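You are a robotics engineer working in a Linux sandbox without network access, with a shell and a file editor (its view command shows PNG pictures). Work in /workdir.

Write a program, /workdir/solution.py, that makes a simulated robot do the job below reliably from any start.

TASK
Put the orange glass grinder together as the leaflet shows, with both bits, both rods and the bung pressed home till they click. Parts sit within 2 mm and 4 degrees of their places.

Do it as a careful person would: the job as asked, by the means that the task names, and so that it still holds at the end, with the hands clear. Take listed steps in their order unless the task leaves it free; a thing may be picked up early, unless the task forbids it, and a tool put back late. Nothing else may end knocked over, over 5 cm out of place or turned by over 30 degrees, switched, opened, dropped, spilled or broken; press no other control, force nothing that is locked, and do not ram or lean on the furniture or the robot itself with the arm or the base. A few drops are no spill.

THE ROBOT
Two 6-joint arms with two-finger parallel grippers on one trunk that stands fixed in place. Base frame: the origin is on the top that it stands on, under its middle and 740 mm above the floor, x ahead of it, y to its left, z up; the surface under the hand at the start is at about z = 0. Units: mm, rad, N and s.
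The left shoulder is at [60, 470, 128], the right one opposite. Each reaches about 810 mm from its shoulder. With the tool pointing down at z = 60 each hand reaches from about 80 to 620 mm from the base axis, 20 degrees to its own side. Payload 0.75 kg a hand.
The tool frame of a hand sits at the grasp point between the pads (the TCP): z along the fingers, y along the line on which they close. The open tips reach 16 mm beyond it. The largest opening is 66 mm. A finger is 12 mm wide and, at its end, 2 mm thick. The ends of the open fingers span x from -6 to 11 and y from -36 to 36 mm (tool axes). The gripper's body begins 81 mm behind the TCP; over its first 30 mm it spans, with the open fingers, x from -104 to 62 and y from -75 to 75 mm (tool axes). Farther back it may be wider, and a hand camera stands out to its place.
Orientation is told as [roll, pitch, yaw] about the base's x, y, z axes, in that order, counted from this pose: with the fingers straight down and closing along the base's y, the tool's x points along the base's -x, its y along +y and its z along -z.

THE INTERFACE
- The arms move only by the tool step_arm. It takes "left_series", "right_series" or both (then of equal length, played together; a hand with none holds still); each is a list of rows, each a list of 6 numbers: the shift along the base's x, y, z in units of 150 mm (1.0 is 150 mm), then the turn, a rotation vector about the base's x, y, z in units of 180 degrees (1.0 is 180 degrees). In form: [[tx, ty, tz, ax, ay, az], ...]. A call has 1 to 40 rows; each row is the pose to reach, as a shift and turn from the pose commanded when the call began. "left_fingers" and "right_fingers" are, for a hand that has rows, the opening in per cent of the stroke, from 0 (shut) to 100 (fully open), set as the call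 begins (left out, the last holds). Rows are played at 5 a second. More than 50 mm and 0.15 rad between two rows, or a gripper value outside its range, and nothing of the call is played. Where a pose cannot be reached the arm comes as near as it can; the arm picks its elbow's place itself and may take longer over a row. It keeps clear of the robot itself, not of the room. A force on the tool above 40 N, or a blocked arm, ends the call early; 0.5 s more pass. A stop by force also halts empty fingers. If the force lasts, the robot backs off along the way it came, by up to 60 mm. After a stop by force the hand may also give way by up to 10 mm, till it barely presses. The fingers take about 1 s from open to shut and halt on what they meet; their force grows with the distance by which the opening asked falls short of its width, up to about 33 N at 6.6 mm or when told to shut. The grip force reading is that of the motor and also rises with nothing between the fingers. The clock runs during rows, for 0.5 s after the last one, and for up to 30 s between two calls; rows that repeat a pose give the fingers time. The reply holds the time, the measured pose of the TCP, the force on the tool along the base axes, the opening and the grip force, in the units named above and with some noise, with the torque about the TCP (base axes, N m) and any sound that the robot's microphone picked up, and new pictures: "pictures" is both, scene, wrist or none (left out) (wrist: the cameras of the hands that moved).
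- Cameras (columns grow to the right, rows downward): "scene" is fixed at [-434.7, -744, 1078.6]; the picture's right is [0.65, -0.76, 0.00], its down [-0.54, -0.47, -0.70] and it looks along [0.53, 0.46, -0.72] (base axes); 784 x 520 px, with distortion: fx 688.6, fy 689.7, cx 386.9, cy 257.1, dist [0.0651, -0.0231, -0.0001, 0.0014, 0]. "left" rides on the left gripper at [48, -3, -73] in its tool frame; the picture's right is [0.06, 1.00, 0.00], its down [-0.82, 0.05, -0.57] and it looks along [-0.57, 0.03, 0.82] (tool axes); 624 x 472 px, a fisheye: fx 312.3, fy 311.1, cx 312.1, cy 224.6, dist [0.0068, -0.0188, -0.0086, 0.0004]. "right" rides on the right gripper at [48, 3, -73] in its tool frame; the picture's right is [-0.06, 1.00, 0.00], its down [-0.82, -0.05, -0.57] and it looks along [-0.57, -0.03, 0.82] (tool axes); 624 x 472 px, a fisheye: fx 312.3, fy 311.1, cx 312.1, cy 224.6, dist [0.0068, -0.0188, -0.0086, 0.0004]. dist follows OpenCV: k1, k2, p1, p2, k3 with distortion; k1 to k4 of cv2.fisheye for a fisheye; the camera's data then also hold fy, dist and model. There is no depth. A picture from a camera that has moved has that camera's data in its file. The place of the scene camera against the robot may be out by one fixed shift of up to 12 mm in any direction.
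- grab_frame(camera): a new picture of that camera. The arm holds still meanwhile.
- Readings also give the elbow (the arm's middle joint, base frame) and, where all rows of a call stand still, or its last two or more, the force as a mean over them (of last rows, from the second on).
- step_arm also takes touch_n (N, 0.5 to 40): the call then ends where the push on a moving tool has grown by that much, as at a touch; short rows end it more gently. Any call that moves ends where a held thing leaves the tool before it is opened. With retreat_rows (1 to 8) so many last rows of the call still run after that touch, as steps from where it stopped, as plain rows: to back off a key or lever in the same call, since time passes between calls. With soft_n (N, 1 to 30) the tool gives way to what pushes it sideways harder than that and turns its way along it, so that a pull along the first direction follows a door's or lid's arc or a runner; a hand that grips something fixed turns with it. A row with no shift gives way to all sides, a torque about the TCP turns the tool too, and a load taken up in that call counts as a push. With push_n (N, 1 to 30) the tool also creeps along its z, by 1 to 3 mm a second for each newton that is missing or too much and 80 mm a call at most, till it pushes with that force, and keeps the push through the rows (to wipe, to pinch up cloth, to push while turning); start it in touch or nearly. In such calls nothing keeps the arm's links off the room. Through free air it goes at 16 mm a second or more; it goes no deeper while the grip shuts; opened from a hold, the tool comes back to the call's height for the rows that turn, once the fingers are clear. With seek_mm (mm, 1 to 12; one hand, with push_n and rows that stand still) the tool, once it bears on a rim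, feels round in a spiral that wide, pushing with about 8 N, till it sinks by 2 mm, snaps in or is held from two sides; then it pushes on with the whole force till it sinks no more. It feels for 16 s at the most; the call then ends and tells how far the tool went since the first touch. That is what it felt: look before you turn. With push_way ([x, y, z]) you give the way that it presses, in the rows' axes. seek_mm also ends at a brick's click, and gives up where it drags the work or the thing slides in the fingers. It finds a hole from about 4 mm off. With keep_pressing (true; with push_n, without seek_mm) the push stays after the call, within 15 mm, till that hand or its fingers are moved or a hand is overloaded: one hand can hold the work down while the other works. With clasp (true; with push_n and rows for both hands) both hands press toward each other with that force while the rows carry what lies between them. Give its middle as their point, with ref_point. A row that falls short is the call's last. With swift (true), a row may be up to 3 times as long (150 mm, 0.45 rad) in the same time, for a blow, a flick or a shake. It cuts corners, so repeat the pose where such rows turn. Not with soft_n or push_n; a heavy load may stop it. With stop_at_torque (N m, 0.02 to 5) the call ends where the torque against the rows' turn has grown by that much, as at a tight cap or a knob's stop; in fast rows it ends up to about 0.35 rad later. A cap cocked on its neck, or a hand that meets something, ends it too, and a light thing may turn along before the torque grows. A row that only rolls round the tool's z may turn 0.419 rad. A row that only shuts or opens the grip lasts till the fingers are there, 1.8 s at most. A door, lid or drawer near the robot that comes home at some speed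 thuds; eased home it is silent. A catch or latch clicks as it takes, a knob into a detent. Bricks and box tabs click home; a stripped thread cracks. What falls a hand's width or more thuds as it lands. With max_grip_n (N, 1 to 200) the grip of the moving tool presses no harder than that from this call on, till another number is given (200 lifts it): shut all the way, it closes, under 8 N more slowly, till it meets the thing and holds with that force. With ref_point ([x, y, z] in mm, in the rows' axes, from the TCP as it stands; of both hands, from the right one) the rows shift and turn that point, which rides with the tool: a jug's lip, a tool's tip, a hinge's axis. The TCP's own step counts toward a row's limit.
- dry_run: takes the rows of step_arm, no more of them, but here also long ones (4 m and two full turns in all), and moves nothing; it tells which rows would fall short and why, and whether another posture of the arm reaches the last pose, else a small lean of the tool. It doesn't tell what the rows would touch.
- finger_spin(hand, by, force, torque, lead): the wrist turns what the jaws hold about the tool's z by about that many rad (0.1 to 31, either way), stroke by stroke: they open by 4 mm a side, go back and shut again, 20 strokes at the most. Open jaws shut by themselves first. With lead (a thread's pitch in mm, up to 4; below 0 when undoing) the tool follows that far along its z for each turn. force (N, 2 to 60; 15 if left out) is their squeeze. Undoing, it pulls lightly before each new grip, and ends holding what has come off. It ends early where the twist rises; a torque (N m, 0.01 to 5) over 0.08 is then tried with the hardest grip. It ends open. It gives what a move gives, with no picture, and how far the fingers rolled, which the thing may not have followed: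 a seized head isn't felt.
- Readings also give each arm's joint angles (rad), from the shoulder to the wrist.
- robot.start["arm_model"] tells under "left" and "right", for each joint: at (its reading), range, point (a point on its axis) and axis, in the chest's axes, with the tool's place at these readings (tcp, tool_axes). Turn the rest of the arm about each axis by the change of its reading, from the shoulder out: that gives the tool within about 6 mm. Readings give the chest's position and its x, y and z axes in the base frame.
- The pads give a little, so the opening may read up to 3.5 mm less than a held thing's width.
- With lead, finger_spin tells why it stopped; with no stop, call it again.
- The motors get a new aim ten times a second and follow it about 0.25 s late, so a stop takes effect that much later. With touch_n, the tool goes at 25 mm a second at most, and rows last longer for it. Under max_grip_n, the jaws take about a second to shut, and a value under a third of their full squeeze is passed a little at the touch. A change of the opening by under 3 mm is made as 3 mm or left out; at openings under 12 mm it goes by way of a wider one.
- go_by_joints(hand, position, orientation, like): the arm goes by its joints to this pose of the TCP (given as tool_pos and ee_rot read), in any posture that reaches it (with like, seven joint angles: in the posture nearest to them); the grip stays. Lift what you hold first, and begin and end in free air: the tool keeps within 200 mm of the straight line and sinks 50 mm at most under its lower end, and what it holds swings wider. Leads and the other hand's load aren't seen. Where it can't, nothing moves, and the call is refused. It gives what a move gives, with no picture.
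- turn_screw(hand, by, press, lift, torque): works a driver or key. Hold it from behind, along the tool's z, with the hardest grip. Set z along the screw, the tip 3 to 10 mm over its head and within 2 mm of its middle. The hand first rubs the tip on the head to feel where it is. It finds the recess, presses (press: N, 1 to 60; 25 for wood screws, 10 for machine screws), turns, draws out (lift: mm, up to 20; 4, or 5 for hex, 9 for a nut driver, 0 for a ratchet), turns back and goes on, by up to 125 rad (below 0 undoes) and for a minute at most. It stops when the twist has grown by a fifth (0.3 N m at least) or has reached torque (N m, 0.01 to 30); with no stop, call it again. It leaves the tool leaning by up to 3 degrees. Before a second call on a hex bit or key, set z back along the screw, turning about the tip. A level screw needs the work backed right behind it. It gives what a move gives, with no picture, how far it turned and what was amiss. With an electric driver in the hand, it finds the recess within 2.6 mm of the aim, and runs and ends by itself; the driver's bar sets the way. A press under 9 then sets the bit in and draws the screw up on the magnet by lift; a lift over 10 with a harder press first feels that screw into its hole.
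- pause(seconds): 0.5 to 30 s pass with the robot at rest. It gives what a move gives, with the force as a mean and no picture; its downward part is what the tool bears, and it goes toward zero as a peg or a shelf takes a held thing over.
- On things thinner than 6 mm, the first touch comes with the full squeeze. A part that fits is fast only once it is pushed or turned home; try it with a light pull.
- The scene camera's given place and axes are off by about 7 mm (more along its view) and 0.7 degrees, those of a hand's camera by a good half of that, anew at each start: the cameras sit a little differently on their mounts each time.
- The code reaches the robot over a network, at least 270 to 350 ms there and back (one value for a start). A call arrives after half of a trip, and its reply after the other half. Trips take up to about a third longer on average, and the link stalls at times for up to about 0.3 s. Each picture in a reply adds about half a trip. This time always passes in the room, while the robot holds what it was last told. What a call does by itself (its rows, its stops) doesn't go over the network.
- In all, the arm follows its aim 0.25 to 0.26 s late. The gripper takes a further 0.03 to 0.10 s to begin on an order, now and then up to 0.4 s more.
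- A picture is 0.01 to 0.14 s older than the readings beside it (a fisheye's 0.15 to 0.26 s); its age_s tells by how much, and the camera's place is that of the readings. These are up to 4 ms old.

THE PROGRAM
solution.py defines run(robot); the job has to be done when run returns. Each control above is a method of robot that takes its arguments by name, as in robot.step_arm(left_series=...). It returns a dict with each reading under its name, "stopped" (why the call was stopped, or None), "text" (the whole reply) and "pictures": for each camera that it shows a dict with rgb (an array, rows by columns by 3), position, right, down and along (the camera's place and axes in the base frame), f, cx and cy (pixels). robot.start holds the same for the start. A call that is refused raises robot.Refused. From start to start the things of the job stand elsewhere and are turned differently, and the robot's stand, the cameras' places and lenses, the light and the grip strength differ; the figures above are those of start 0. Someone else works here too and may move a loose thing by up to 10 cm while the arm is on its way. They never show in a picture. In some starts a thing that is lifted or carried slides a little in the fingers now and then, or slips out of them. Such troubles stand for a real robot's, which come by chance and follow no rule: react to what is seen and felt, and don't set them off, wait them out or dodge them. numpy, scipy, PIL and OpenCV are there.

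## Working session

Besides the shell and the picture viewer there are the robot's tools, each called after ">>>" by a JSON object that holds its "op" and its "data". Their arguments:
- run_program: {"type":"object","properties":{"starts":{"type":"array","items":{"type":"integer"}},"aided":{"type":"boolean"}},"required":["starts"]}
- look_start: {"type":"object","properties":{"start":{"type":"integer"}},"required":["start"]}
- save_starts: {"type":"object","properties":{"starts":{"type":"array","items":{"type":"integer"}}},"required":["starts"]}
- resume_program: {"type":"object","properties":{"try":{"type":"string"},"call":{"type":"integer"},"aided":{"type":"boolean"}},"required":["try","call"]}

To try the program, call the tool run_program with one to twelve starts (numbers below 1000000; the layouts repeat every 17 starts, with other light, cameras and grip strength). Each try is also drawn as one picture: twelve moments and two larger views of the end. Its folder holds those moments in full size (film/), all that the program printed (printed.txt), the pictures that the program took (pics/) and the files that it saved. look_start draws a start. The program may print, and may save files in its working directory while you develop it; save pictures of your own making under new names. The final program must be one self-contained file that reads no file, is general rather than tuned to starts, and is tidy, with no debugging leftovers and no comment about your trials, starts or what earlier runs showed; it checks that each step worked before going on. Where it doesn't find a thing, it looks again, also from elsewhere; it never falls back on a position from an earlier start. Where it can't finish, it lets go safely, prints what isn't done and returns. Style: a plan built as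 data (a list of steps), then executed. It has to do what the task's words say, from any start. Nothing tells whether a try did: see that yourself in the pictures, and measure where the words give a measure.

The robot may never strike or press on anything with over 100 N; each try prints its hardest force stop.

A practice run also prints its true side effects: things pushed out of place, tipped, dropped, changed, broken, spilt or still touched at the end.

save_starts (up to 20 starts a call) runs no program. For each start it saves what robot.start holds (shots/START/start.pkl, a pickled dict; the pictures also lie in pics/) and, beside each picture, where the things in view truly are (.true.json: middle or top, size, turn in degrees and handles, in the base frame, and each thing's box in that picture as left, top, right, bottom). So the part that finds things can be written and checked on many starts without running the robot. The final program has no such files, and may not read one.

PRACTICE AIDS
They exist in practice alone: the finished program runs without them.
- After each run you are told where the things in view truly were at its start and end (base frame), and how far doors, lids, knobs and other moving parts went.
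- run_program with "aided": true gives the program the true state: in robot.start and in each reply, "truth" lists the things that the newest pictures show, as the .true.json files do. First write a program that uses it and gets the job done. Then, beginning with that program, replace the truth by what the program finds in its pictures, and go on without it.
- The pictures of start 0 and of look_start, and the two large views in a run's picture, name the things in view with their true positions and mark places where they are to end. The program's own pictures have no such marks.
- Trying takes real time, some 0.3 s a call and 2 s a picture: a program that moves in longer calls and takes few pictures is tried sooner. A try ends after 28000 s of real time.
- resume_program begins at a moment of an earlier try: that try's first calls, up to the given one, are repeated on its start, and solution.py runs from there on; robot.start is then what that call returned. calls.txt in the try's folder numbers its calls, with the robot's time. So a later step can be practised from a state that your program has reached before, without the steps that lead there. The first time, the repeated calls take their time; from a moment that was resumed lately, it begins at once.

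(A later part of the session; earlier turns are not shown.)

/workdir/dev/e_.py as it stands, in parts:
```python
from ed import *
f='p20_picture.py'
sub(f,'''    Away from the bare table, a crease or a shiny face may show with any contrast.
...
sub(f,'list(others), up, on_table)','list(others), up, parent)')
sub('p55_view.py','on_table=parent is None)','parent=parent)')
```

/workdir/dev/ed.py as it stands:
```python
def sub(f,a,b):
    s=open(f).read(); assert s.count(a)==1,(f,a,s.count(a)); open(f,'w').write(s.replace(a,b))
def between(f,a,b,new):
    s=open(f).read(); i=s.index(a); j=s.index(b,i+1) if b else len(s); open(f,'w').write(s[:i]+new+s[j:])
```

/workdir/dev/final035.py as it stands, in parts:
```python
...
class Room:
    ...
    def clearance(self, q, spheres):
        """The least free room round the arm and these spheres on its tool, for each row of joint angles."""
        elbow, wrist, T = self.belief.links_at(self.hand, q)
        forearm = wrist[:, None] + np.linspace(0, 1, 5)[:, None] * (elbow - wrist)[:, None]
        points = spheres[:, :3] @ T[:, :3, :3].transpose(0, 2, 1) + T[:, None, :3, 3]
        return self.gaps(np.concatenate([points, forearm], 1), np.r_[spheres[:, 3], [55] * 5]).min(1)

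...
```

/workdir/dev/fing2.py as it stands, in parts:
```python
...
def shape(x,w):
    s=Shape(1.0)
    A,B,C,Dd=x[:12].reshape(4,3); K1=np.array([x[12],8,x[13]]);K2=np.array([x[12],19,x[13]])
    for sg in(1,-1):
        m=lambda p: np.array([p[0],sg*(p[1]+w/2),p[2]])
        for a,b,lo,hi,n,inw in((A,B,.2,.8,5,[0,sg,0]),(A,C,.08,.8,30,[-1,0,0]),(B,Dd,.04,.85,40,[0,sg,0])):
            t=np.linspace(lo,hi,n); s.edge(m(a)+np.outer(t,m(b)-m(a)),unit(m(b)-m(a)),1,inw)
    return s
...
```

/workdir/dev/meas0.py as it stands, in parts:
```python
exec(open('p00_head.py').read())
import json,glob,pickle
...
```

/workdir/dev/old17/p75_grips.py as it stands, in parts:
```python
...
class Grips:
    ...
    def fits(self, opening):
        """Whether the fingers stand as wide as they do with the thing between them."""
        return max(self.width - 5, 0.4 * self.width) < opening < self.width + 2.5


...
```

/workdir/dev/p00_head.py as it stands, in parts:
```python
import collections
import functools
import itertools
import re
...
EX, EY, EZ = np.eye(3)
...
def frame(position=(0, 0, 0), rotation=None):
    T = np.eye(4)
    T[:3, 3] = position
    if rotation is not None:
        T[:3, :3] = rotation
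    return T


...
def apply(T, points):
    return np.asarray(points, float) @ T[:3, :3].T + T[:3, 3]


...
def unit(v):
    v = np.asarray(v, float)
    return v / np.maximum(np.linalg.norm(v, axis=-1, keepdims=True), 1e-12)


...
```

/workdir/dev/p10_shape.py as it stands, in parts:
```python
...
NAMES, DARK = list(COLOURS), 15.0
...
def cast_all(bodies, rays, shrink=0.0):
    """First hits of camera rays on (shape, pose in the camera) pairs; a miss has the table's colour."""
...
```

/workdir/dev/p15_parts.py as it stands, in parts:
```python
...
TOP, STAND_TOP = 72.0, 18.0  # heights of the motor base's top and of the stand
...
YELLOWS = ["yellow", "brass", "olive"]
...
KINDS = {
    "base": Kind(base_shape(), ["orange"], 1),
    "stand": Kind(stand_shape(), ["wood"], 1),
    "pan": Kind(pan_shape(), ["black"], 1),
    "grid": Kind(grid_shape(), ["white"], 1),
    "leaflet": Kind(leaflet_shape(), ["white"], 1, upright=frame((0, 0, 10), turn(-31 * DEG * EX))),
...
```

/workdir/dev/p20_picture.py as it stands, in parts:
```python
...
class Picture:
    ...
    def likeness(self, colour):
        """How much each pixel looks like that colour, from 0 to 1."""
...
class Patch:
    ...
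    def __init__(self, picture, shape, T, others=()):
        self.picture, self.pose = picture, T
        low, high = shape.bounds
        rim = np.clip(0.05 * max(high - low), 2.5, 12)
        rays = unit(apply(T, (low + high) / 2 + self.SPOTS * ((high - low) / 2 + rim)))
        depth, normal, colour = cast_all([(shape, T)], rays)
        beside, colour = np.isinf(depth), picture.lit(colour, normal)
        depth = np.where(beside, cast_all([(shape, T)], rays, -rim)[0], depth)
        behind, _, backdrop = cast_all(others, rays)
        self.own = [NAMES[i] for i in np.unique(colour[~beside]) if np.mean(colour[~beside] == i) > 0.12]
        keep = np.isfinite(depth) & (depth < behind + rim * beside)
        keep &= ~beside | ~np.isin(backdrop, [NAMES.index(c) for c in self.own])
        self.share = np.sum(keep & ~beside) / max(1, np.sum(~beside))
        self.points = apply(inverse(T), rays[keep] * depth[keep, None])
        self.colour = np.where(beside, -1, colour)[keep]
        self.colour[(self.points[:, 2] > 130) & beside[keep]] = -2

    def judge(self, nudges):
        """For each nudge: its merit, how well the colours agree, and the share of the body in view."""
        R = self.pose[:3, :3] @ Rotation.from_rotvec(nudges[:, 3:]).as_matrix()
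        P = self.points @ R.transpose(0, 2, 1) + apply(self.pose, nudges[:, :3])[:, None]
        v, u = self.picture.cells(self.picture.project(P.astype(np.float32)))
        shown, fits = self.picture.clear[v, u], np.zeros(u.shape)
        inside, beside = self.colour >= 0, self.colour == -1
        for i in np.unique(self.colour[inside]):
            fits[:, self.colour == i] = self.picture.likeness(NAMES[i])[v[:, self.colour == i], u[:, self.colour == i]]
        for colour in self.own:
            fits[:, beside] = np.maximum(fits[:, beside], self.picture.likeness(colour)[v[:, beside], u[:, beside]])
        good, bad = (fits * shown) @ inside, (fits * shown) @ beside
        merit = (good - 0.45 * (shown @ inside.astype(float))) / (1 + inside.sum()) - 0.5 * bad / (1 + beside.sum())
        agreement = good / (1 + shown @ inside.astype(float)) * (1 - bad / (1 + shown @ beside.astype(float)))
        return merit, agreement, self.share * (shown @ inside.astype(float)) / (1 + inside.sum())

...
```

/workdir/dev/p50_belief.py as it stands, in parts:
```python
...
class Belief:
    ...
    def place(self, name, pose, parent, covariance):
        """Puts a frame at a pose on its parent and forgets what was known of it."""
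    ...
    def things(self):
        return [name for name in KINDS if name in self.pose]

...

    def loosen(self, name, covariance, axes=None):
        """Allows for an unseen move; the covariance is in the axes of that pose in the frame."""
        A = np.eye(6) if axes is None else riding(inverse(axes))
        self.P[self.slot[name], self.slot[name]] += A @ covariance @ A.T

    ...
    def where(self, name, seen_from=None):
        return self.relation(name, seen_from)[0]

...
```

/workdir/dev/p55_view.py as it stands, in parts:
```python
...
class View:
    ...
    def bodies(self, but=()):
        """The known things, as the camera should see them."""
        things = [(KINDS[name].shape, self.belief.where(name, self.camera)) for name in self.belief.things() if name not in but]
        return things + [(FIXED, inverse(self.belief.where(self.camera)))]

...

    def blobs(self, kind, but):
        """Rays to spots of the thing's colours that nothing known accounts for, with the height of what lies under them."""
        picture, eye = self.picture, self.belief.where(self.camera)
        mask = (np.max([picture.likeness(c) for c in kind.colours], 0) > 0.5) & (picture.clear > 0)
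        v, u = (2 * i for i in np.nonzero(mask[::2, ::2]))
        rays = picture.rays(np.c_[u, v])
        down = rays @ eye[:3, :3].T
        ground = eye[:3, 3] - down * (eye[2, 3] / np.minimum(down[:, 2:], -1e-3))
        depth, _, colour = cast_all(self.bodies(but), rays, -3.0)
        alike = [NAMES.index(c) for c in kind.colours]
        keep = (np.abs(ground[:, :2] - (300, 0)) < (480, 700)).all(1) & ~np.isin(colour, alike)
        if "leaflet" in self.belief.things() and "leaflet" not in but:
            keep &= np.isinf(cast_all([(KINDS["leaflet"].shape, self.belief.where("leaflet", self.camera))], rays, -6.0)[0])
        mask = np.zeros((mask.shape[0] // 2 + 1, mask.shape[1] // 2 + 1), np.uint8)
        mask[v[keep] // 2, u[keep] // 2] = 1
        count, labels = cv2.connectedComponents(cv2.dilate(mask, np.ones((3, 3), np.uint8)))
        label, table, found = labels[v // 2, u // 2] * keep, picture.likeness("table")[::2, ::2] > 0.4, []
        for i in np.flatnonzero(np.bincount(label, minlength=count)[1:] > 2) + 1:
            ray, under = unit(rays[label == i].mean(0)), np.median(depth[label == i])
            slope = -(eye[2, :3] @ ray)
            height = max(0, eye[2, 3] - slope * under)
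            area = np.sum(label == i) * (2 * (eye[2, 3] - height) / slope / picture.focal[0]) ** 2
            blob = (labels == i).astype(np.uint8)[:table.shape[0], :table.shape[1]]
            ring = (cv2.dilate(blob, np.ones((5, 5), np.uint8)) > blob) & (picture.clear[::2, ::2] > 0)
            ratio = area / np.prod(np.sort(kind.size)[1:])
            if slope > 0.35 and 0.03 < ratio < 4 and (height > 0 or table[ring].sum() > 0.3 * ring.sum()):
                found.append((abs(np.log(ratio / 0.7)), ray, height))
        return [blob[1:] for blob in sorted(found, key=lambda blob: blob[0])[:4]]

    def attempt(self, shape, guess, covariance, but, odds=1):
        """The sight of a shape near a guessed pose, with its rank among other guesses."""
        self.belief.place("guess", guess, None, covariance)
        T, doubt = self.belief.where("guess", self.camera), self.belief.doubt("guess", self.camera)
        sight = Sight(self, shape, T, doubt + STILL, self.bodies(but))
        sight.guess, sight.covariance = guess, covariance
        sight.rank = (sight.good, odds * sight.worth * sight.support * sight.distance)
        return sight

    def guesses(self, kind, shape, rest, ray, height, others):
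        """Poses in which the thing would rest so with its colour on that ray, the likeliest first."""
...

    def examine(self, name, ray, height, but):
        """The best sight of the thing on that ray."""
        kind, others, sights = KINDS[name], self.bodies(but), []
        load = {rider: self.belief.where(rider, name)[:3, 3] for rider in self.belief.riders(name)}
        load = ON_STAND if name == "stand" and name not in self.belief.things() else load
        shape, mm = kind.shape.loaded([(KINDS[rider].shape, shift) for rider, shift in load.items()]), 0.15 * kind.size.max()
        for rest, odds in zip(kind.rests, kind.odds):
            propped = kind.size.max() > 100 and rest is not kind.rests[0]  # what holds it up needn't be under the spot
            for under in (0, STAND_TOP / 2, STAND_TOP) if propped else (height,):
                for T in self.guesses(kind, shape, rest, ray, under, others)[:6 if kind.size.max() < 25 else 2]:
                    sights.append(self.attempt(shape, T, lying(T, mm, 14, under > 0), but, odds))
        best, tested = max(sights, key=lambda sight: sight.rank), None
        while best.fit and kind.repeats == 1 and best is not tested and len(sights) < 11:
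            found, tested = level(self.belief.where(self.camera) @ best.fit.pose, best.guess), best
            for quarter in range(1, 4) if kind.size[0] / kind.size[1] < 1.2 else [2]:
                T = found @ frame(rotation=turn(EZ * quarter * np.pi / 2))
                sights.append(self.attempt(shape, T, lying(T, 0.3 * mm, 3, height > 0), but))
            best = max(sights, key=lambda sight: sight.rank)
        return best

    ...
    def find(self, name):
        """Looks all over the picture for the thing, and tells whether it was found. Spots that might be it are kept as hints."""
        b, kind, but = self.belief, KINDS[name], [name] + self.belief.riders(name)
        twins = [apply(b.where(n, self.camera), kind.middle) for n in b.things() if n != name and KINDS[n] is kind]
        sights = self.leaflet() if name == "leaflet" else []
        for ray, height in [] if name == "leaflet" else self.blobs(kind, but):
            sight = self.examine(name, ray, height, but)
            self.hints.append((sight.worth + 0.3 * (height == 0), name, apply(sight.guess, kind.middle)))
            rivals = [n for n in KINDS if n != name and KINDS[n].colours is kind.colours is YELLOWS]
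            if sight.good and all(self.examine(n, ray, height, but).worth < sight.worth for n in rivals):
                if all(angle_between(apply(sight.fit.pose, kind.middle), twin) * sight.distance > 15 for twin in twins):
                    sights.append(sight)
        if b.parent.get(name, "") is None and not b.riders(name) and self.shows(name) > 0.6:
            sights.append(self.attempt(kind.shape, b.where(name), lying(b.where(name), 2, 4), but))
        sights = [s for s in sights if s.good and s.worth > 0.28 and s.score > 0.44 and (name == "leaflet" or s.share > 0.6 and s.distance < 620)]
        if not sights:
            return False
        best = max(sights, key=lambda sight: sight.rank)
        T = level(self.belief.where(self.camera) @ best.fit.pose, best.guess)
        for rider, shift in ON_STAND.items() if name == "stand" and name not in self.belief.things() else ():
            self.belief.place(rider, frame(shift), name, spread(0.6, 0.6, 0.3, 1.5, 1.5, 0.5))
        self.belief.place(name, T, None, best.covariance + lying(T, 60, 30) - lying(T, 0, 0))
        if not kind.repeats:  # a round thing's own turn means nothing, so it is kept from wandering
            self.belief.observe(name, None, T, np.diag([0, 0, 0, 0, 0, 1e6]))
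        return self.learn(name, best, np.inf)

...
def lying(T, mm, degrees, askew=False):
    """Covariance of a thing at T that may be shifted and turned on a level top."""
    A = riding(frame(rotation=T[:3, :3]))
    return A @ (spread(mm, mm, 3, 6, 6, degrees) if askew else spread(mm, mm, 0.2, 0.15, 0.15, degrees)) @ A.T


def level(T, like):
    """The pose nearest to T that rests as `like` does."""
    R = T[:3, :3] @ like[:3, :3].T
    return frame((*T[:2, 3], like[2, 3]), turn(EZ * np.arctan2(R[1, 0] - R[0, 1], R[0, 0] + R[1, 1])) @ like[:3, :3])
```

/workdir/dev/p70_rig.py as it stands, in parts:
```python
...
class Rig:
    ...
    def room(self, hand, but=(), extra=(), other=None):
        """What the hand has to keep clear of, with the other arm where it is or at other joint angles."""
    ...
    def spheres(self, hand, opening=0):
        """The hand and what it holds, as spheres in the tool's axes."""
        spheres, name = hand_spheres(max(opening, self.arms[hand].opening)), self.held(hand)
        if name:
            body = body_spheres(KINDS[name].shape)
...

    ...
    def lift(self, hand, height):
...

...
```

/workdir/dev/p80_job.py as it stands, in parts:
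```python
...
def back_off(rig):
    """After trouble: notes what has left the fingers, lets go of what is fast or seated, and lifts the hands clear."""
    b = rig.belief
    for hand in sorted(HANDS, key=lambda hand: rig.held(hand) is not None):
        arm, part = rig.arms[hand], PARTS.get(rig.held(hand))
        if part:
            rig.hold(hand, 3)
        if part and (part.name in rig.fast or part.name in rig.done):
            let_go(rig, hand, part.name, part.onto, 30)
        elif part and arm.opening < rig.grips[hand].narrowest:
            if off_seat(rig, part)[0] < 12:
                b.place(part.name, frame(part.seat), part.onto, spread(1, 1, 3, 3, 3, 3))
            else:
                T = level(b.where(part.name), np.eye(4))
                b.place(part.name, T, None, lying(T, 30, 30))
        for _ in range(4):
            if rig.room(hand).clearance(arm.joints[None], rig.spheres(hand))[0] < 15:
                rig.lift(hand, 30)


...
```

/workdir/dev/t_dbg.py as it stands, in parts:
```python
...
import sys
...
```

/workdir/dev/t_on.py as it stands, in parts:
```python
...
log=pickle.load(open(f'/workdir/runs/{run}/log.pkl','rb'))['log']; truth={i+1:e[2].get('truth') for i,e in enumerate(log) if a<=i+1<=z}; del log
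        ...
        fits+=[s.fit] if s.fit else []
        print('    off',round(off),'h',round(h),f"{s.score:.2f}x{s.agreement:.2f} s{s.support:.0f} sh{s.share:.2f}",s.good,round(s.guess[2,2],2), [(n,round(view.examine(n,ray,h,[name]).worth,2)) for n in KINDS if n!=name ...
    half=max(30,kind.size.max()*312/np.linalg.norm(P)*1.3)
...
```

View /workdir/tmp/a.png

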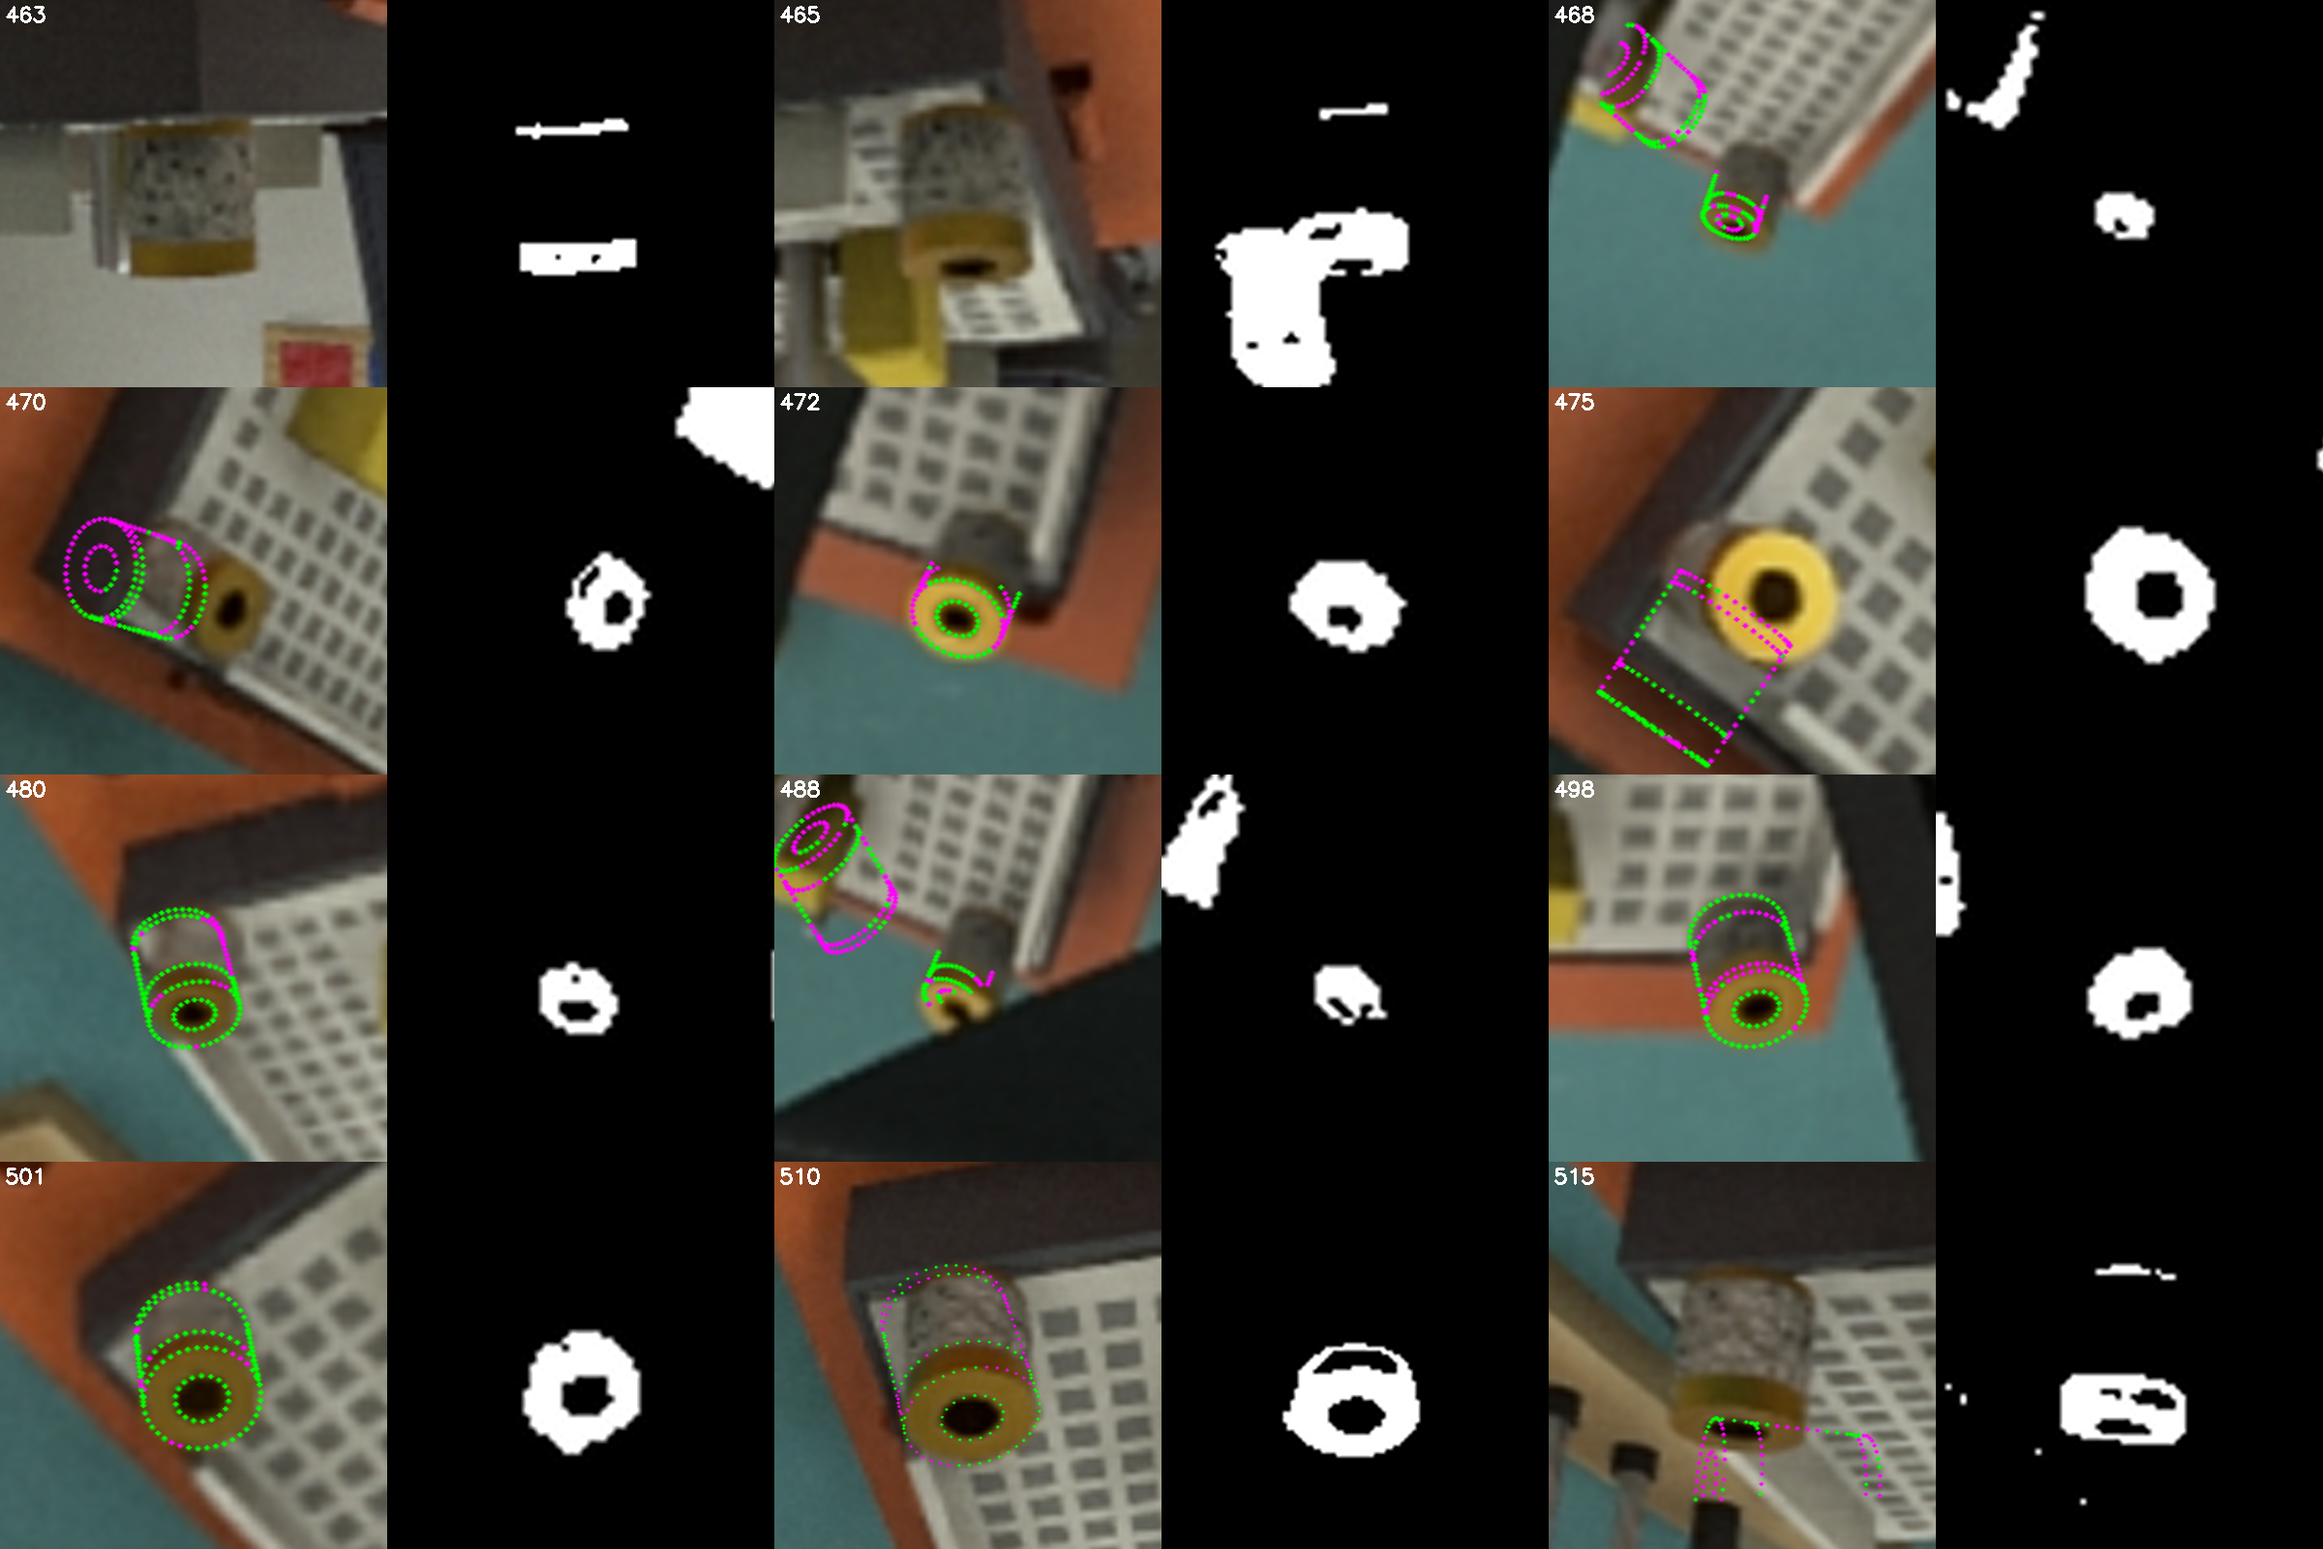

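```bash
cd /workdir/dev; export OMP_NUM_THREADS=1; python3 - <<'E'
from ed import *
# tops
sub('p50_belief.py','''    def loosen(self''','''    def tops(self, points, but):
        """The heights of whatever lies under these points."""
        eye = np.r_[np.mean(points, 0)[:2], 1e4]
        rays = unit(points - eye)
        depth = cast_all([(KINDS[name].shape, frame(-eye) @ self.where(name)) for name in self.things() if name not in but], rays)[0]
        return np.maximum(eye[2] + depth * rays[:, 2], 0)

    def loosen(self''')
between('p55_view.py','    def blobs(self','    def attempt(self','''    def floors(self, ray, but):
        """The heights of the tops on which a small thing on that ray could stand, the likeliest first."""
        eye = self.belief.where(self.camera)
        way, heights = eye[:3, :3] @ ray, np.arange(140, 0, -2.0)
        tops = self.belief.tops(eye[:3, 3] + np.outer((heights - eye[2, 3]) / way[2], way), but)
        near = (heights - tops < 26) & np.logical_and.accumulate(heights > tops)
        levels = collections.Counter(np.round(tops[near] / 4)).most_common(2)
        return [np.median(tops[np.round(tops / 4) == level]) for level, count in levels if count > 2]

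    def blobs(self, kind, but):
        """Rays to spots of the thing's colours that nothing known accounts for, with the heights of what may lie under them."""
        picture, eye = self.picture, self.belief.where(self.camera)
        mask = (np.max([picture.likeness(c) for c in kind.colours], 0) > 0.5) & (picture.clear > 0)
        v, u = (2 * i for i in np.nonzero(mask[::2, ::2]))
        rays = picture.rays(np.c_[u, v])
        down = rays @ eye[:3, :3].T
        ground = eye[:3, 3] - down * (eye[2, 3] / np.minimum(down[:, 2:], -1e-3))
        colour = cast_all(self.bodies(but), rays, -3.0)[2]
        alike = [NAMES.index(c) for c in kind.colours]
        keep = (np.abs(ground[:, :2] - (300, 0)) < (480, 700)).all(1) & ~np.isin(colour, alike)
        if "leaflet" in self.belief.things() and "leaflet" not in but:
            keep &= np.isinf(cast_all([(KINDS["leaflet"].shape, self.belief.where("leaflet", self.camera))], rays, -6.0)[0])
        mask = np.zeros((mask.shape[0] // 2 + 1, mask.shape[1] // 2 + 1), np.uint8)
        mask[v[keep] // 2, u[keep] // 2] = 1
        count, labels = cv2.connectedComponents(cv2.dilate(mask, np.ones((3, 3), np.uint8)))
        label, table, found = labels[v // 2, u // 2] * keep, picture.likeness("table")[::2, ::2] > 0.4, []
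        for i in np.flatnonzero(np.bincount(label, minlength=count)[1:] > 2) + 1:
            ray = unit(rays[label == i].mean(0))
            slope = -(eye[2, :3] @ ray)
            heights = slope > 0.35 and (self.floors(ray, but) or [0])
            if not heights:
                continue
            area = np.sum(label == i) * (2 * (eye[2, 3] - heights[0]) / slope / picture.focal[0]) ** 2
            blob = (labels == i).astype(np.uint8)[:table.shape[0], :table.shape[1]]
            ring = (cv2.dilate(blob, np.ones((5, 5), np.uint8)) > blob) & (picture.clear[::2, ::2] > 0)
            ratio = area / np.prod(np.sort(kind.size)[1:])
            if 0.03 < ratio < 4 and (np.mean(colour[label == i] > 0) > 0.5 or table[ring].sum() > 0.3 * ring.sum()):
                found.append((abs(np.log(ratio / 0.7)), ray, heights))
        return [blob[1:] for blob in sorted(found, key=lambda blob: blob[0])[:4]]

''')
sub('p55_view.py','def examine(self, name, ray, height, but):','def examine(self, name, ray, heights, but):')
sub('p55_view.py','''            for under in (0, STAND_TOP / 2, STAND_TOP) if propped else (height,):
                for T in self.guesses(kind, shape, rest, ray, under, others)[:6 if kind.size.max() < 25 else 2]:
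                    sights.append(self.attempt(shape, T, lying(T, mm, 14, under > 0), but, odds))
''','''            for height in (0, STAND_TOP / 2, STAND_TOP) if propped else heights:
                for T in self.guesses(kind, shape, rest, ray, height, others)[:6 if kind.size.max() < 25 else 2]:
                    sights.append(self.attempt(shape, T, lying(T, mm, 14, height > 0), but, odds))
''')
sub('p55_view.py','lying(T, 0.3 * mm, 3, height > 0), but))','lying(T, 0.3 * mm, 3, T[2, 3] > 1), but))')
sub('p55_view.py','''        for ray, height in [] if name == "leaflet" else self.blobs(kind, but):
            sight = self.examine(name, ray, height, but)
            self.hints.append((sight.worth + 0.3 * (height == 0), name, apply(sight.guess, kind.middle)))''','''        for ray, heights in [] if name == "leaflet" else self.blobs(kind, but):
            sight = self.examine(name, ray, heights, but)
            self.hints.append((sight.worth + 0.2 * (heights == [0]), name, apply(sight.guess, kind.middle)))''')
sub('p55_view.py','self.examine(n, ray, height, but).worth','self.examine(n, ray, heights, but).worth')
# Patch
sub('p20_picture.py','''        self.colour[(self.points[:, 2] > 130) & beside[keep]] = -2
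''','''        self.colour[(self.points[:, 2] > 130) & beside[keep]] = -2
        self.greyish = np.isin(backdrop[keep], [NAMES.index(c) for c in ("white", "black", "steel", "hole")])
''')
sub('p20_picture.py','''        for colour in self.own:
            fits[:, beside] = np.maximum(fits[:, beside], self.picture.likeness(colour)[v[:, beside], u[:, beside]])
''','''        for colour in self.own:
            telling = beside & ~(self.greyish & (colour in ("grit", "steel")))
            fits[:, telling] = np.maximum(fits[:, telling], self.picture.likeness(colour)[v[:, telling], u[:, telling]])
''')
sub('p80_job.py','''                T = level(b.where(part.name), np.eye(4))
                b.place(part.name, T, None, lying(T, 30, 30))
        for _ in range(4):
            if rig.room(hand).clearance(arm.joints[None], rig.spheres(hand))[0] < 15:
                rig.lift(hand, 30)
''','''                T = b.where(part.name)
                T = level(T, frame(EZ * b.tops(T[None, :3, 3], [part.name])))
                b.place(part.name, T, None, lying(T, 30, 30))
        with contextlib.suppress(Trouble):
            for _ in range(4):
                if rig.room(hand).clearance(arm.joints[None], rig.spheres(hand))[0] < 15:
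                    rig.lift(hand, 30)
''')
sub('p00_head.py','import collections\n','import collections\nimport contextlib\n')
E
sed -i "s/'h',round(h)/'h',np.round(h)/" t_on.py t_dbg.py; sed -i 's/round(h),/np.round(h),/' t_dbg.py; python3 t_on.py 039_start3 "large bit" 461 516
```

```text
463 dist 185 [216.0, -55.0, 109.0] 0 px [324. 295.]
465 dist 240 [216.0, -55.0, 109.0] 0 px [317. 239.]
    off 233 h [18.] 0.00x0.00 s0 sh0.00 False 1.0 
468 dist 532 [216.0, -55.0, 109.0] 0 px [202. 318.]
    off 6 h [ 0. 72.] 0.53x0.24 s9 sh0.78 False 1.0 
    off 45 h [0] 0.00x0.00 s0 sh0.00 False 1.0 
470 dist 417 [216.0, -55.0, 109.0] 0 px [536. 150.]
    off 607 h [0.] 0.30x0.22 s7 sh0.99 False 1.0 
    off 7 h [98.] 0.74x0.68 s24 sh0.99 True 1.0 [('sponge', np.float64(0.58)), ('small bit', np.float64(0.44))]
    off 175 h [14.] 0.35x0.45 s10 sh0.96 False -0.0 
472 dist 384 [216.0, -55.0, 109.0] 0 px [223. 241.]
    off 4 h [72. 98.] 0.58x0.67 s19 sh0.99 True 1.0 [('sponge', np.float64(0.14)), ('small bit', np.float64(0.25))]
    off 166 h [0.] 0.29x0.32 s4 sh1.00 False -0.0 
475 dist 307 [216.0, -55.0, 109.0] 0 px [423.  67.]
    off 3 h [98.] 0.54x0.65 s24 sh0.99 True 1.0 [('sponge', np.float64(0.27)), ('small bit', np.float64(0.2))]
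    off 138 h [0.] 0.15x0.33 s3 sh0.94 False 1.0 
480 dist 436 [216.0, -55.0, 109.0] 0 px [259. 296.]
    off 7 h [98.] 0.68x0.57 s21 sh0.99 True 1.0 [('sponge', np.float64(0.53)), ('small bit', np.float64(0.24))]
    off 60 h [18.] 0.23x0.24 s5 sh1.00 False -1.0 
    off 178 h [14.] 0.31x0.52 s9 sh0.99 False 0.0 
488 dist 475 [216.0, -55.0, 109.0] 0 px [ 89. 201.]
    off 57 h [0] 0.00x0.00 s0 sh0.00 False 1.0 
    off 5 h [ 0. 72.] 0.57x0.24 s6 sh0.51 False 1.0 
    off 259 h [18.] 0.00x0.29 s0 sh0.99 False 1.0 
498 dist 390 [216.0, -55.0, 109.0] 0 px [394. 256.]
    off 5 h [72. 98.] 0.61x0.62 s20 sh0.99 True 1.0 [('sponge', np.float64(0.0)), ('small bit', np.float64(0.2))]
    off 52 h [0] 0.00x0.00 s0 sh0.00 False 1.0 
    off 224 h [18.] 0.00x0.21 s0 sh0.99 False 1.0 
501 dist 331 [216.0, -55.0, 109.0] 0 px [321. 201.]
    off 5 h [98.] 0.63x0.72 s22 sh0.97 True 1.0 [('sponge', np.float64(0.04)), ('small bit', np.float64(0.21))]
    off 156 h [28.] 0.00x0.26 s0 sh0.99 False 1.0 
    off 94 h [18.] 0.25x0.14 s5 sh0.95 False -0.0 
510 dist 175 [216.0, -55.0, 109.0] 0 px [312. 192.]
    off 7 h [98.] 0.68x0.66 s52 sh0.99 True 1.0 [('sponge', np.float64(0.55)), ('small bit', np.float64(0.12))]
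    off 63 h [18.] 0.00x0.00 s0 sh0.00 False 1.0 
515 dist 230 [216.0, -55.0, 109.0] 0 px [260. 393.]
    off 8 h [98.] 0.34x0.94 s8 sh0.61 False 1.0 
    off 12 h [0] 0.00x0.00 s0 sh0.00 False 1.0 
    off 189 h [14.] 0.18x0.26 s10 sh0.93 False -0.0 
    off 50 h [98.] 0.30x0.68 s16 sh1.00 False -0.0 
```

```bash
cd /workdir/dev; export OMP_NUM_THREADS=1; python3 - <<'E'
from ed import *
sub('p55_view.py','rivals = [n for n in KINDS if n != name and KINDS[n].colours is kind.colours is YELLOWS]','rivals = [n for n in KINDS if n != name and n not in b.seated and KINDS[n].colours is kind.colours is YELLOWS]')
E
cat t_all.py; sed -n '/first rod: DROPPED/,/grasp/p' ../runs/039_start16/notes.txt | head -30; python3 t_on.py 039_start16 "first rod" 729 810
```

```text
"""t_all.py RUN... : logged fits done anew; mean scores then and now"""
from core import *
import sys,glob
res=collections.defaultdict(list)
for d in sorted(sum((glob.glob(f'/workdir/runs/{p}*') for p in sys.argv[1:]),[])):
    for v,p,W in logged_views(d.split('/')[-1],lambda v:v['call']%3==0):
        cam=W[v['hand']+' camera']
        for n in v['notes']:
            if n['ok']:
                name=n['name']; others=[(KINDS[m].shape,inverse(cam)@W[m]) for m in W if m in KINDS and m!=name]
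                parent=v['hand'] if v['held']==name else None if W[name][2,3]<15 and 'rod' not in name else 'base'
                f=Fit(p,KINDS[name].shape,n['pose'],spread(*[.3]*6),others,parent)
                res[name.replace('first ','').replace('second ',''),'held' if parent in HANDS else parent or 'table'].append((n['score'],f.score))
for k in sorted(res): a=np.array(res[k]); print(k,len(a),a.mean(0).round(2),np.percentile(a,10,axis=0).round(2))
[725] first rod: DROPPED at [340.  43. 101.]
[728] first rod: let fall
[745] first rod: can't get a close look at the first rod
[747] first rod left 0.31 tilt -22 at [ 0.  0. 48.] w 10 False
[749] first rod: lost sight of it on the way down
[766] first rod: can't get a close look at the first rod
[784] first rod: can't get a close look at the first rod
[799] first rod: can't get a close look at the first rod
[816] first rod left 6.9 tilt 60 at [ 0.  0. 33.] w 10 False
[822]    close left [24.87  0.77  1.03  0.13]
[836]    grasp [0.7  0.24 0.79]
732 dist 239 [286.0, 69.0, 7.0] 94 px [386. 147.]
    off 83 h [18.] 0.25x0.18 s9 sh0.99 False -0.06 
    off 34 h [0.] 0.32x0.41 s16 sh0.99 False 1.0 
    off 128 h [98.] 0.35x0.90 s22 sh0.56 False -0.06 
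734 dist 241 [286.0, 69.0, 7.0] 94 px [364.  65.]
    off 3 h [0.] 0.50x0.40 s11 sh0.59 False -0.06 
    off 88 h [18.] 0.40x0.20 s19 sh0.99 False -0.06 
    off 180 h [0] 0.28x0.35 s8 sh0.63 False 1.0 
    off 125 h [98.] 0.40x0.95 s19 sh0.77 True -0.06 []
736 dist 473 [286.0, 69.0, 7.0] 94 px [287. 141.]
    off 182 h [0] 0.42x0.42 s3 sh0.44 False 1.0 
    off 416 h [0.] 0.18x0.43 s3 sh0.99 False -0.06 
    off 281 h [0.] 0.40x0.03 s2 sh0.04 False -0.06 
739 dist 500 [286.0, 69.0, 7.0] 94 px [122. 143.]
    off 248 h [0.] 0.18x0.39 s2 sh0.99 False -0.06 
741 dist 598 [286.0, 69.0, 7.0] 94 px [371. 307.]
    off 76 h [72.] 0.33x1.00 s5 sh0.70 False 1.0 
    off 151 h [0] 0.24x0.71 s3 sh0.59 False 1.0 
    off 212 h [0.] 0.52x0.90 s4 sh0.99 False -0.06 
    off 508 h [0.] 0.19x0.41 s3 sh0.99 False -0.06 
743 dist 402 [286.0, 69.0, 7.0] 94 px [244.  80.]
    off 161 h [18.] 0.72x0.64 s14 sh0.94 True 1.0 []
    off 335 h [54.] 0.45x0.59 s10 sh0.88 True 1.0 []
    off 233 h [0] 0.21x0.22 s3 sh0.99 False -0.06 
749 dist 445 [286.0, 69.0, 7.0] 94 px [126. 201.]
    off 54 h [0.] 0.49x0.62 s5 sh0.46 False -0.06 
    off 183 h [0.] 0.18x0.40 s1 sh0.03 False -0.06 
    off 266 h [0] 0.29x0.25 s6 sh0.33 False 1.0 
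    off 130 h [54.] 0.26x0.44 s8 sh0.87 False -0.06 
753 dist 425 [286.0, 69.0, 7.0] 94 px [ 31. 114.]
    off 2 h [0.] 0.60x0.62 s11 sh0.93 True -0.06 []
    off 190 h [18. 54.] 0.34x0.57 s6 sh0.43 False -0.06 
    off 278 h [18.] 0.11x0.51 s5 sh0.99 False -0.06 
755 dist 325 [286.0, 69.0, 7.0] 94 px [309. 145.]
    off 76 h [18.] 0.36x0.45 s15 sh0.97 False -0.06 
    off 25 h [0.] 0.30x0.39 s7 sh0.93 False -0.06 
    off 139 h [0.] 0.22x0.78 s2 sh0.44 False 1.0 
    off 162 h [18.  0.] 0.53x0.35 s10 sh0.03 False -0.06 
769 dist 441 [286.0, 69.0, 7.0] 94 px [257. 222.]
    off 144 h [18.] 0.20x0.47 s5 sh0.99 False 1.0 
    off 66 h [18. 72.] 0.35x0.50 s11 sh0.67 False 1.0 
    off 461 h [0.] 0.18x0.43 s4 sh0.99 False -0.06 
    off 115 h [18.  0.] 0.63x0.66 s12 sh0.93 True 1.0 []
771 dist 427 [286.0, 69.0, 7.0] 94 px [125. 131.]
    off 401 h [0.] 0.18x0.50 s3 sh0.99 False -0.06 
    off 57 h [0.] 0.47x0.24 s8 sh0.68 False -0.06 
    off 237 h [0] 0.00x0.27 s0 sh0.99 False 1.0 
    off 564 h [0.] 0.15x0.43 s2 sh0.99 False -0.06 
773 dist 584 [286.0, 69.0, 7.0] 94 px [332. 172.]
    off 161 h [18.] 0.39x0.46 s4 sh0.91 False -0.06 
    off 121 h [18.  0.] 0.67x0.73 s10 sh0.97 True 1.0 []
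776 dist 519 [286.0, 69.0, 7.0] 94 px [259. 248.]
    off 611 h [0.] 0.31x0.74 s2 sh0.39 False -0.06 
    off 417 h [0.] 0.18x0.52 s3 sh0.99 False -0.06 
    off 251 h [0] 0.24x0.18 s2 sh0.50 False 1.0 
778 dist 577 [286.0, 69.0, 7.0] 94 px [555. 178.]
    off 53 h [ 0. 72.] 0.00x0.62 s0 sh0.09 False 1.0 
    off 140 h [0] 0.00x0.00 s0 sh0.00 False 1.0 
    off 106 h [18.  0.] 0.67x0.71 s6 sh0.22 True 1.0 []
782 dist 386 [286.0, 69.0, 7.0] 94 px [509.  31.]
    off 27 h [98. 98.] 0.41x0.85 s20 sh0.99 True 1.0 []
    off 579 h [0.] 0.41x0.58 s5 sh0.72 False -0.06 
    off 242 h [98.] 0.31x0.83 s10 sh0.76 False -0.06 
    off 547 h [0.] 0.16x0.46 s3 sh0.99 False -0.06 
784 dist 530 [286.0, 69.0, 7.0] 94 px [260. 133.]
    off 123 h [0] 0.00x0.00 s0 sh0.00 False 1.0 
    off 460 h [0.] 0.16x0.43 s3 sh0.99 False -0.06 
786 dist 426 [286.0, 69.0, 7.0] 94 px [258. 272.]
    off 64 h [18. 72.] 0.36x0.25 s9 sh0.99 False -0.06 
    off 160 h [0] 0.12x0.61 s2 sh0.51 False 1.0 
    off 473 h [0.] 0.00x0.18 s0 sh0.95 False 1.0 
    off 130 h [18.  0.] 0.50x1.00 s5 sh0.41 False 1.0 
788 dist 443 [286.0, 69.0, 7.0] 94 px [154. 134.]
    off 65 h [0.] 0.62x0.20 s8 sh0.57 False -0.06 
    off 217 h [0] 0.00x0.00 s0 sh0.00 False 1.0 
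    off 511 h [0.] 0.17x0.39 s3 sh0.99 False -0.06 
    off 375 h [0.] 0.00x0.14 s0 sh0.52 False 1.0 
790 dist 582 [286.0, 69.0, 7.0] 94 px [335. 173.]
    off 162 h [18.] 0.38x0.43 s6 sh0.99 False -0.06 
    off 120 h [18.  0.] 0.61x0.52 s9 sh0.99 True 1.0 []
793 dist 501 [286.0, 69.0, 7.0] 94 px [124. 144.]
    off 245 h [0] 0.22x0.36 s3 sh0.99 False -0.06 
795 dist 599 [286.0, 69.0, 7.0] 94 px [372. 306.]
    off 74 h [72.] 0.38x1.00 s5 sh0.50 False 1.0 
    off 150 h [0] 0.27x0.55 s3 sh0.65 False 1.0 
    off 213 h [0.] 0.56x0.93 s5 sh0.99 False -0.06 
    off 507 h [0.] 0.18x0.42 s3 sh0.99 False -0.06 
797 dist 404 [286.0, 69.0, 7.0] 94 px [244.  81.]
    off 162 h [18.] 0.26x0.63 s3 sh0.75 False 1.0 
    off 231 h [0] 0.14x0.45 s3 sh0.99 False 1.0 
    off 336 h [54.] 0.48x0.67 s11 sh0.82 True 1.0 []
801 dist 517 [286.0, 69.0, 7.0] 94 px [294. 173.]
    off 161 h [ 0. 18.] 0.45x0.62 s17 sh0.71 True 1.0 []
    off 152 h [18.  0.] 0.43x0.62 s17 sh0.70 True 1.0 []
    off 59 h [0] 0.66x0.53 s9 sh0.06 True 1.0 []
    off 151 h [54.] 0.34x0.51 s29 sh0.99 False 1.0 
805 dist 484 [286.0, 69.0, 7.0] 94 px [158. 148.]
    off 186 h [18.  0.] 0.21x0.41 s6 sh0.74 False 1.0 
    off 271 h [18.] 0.25x0.33 s10 sh0.99 False -0.06 
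    off 112 h [18.  0.] 0.76x0.78 s21 sh0.98 True 1.0 []
```

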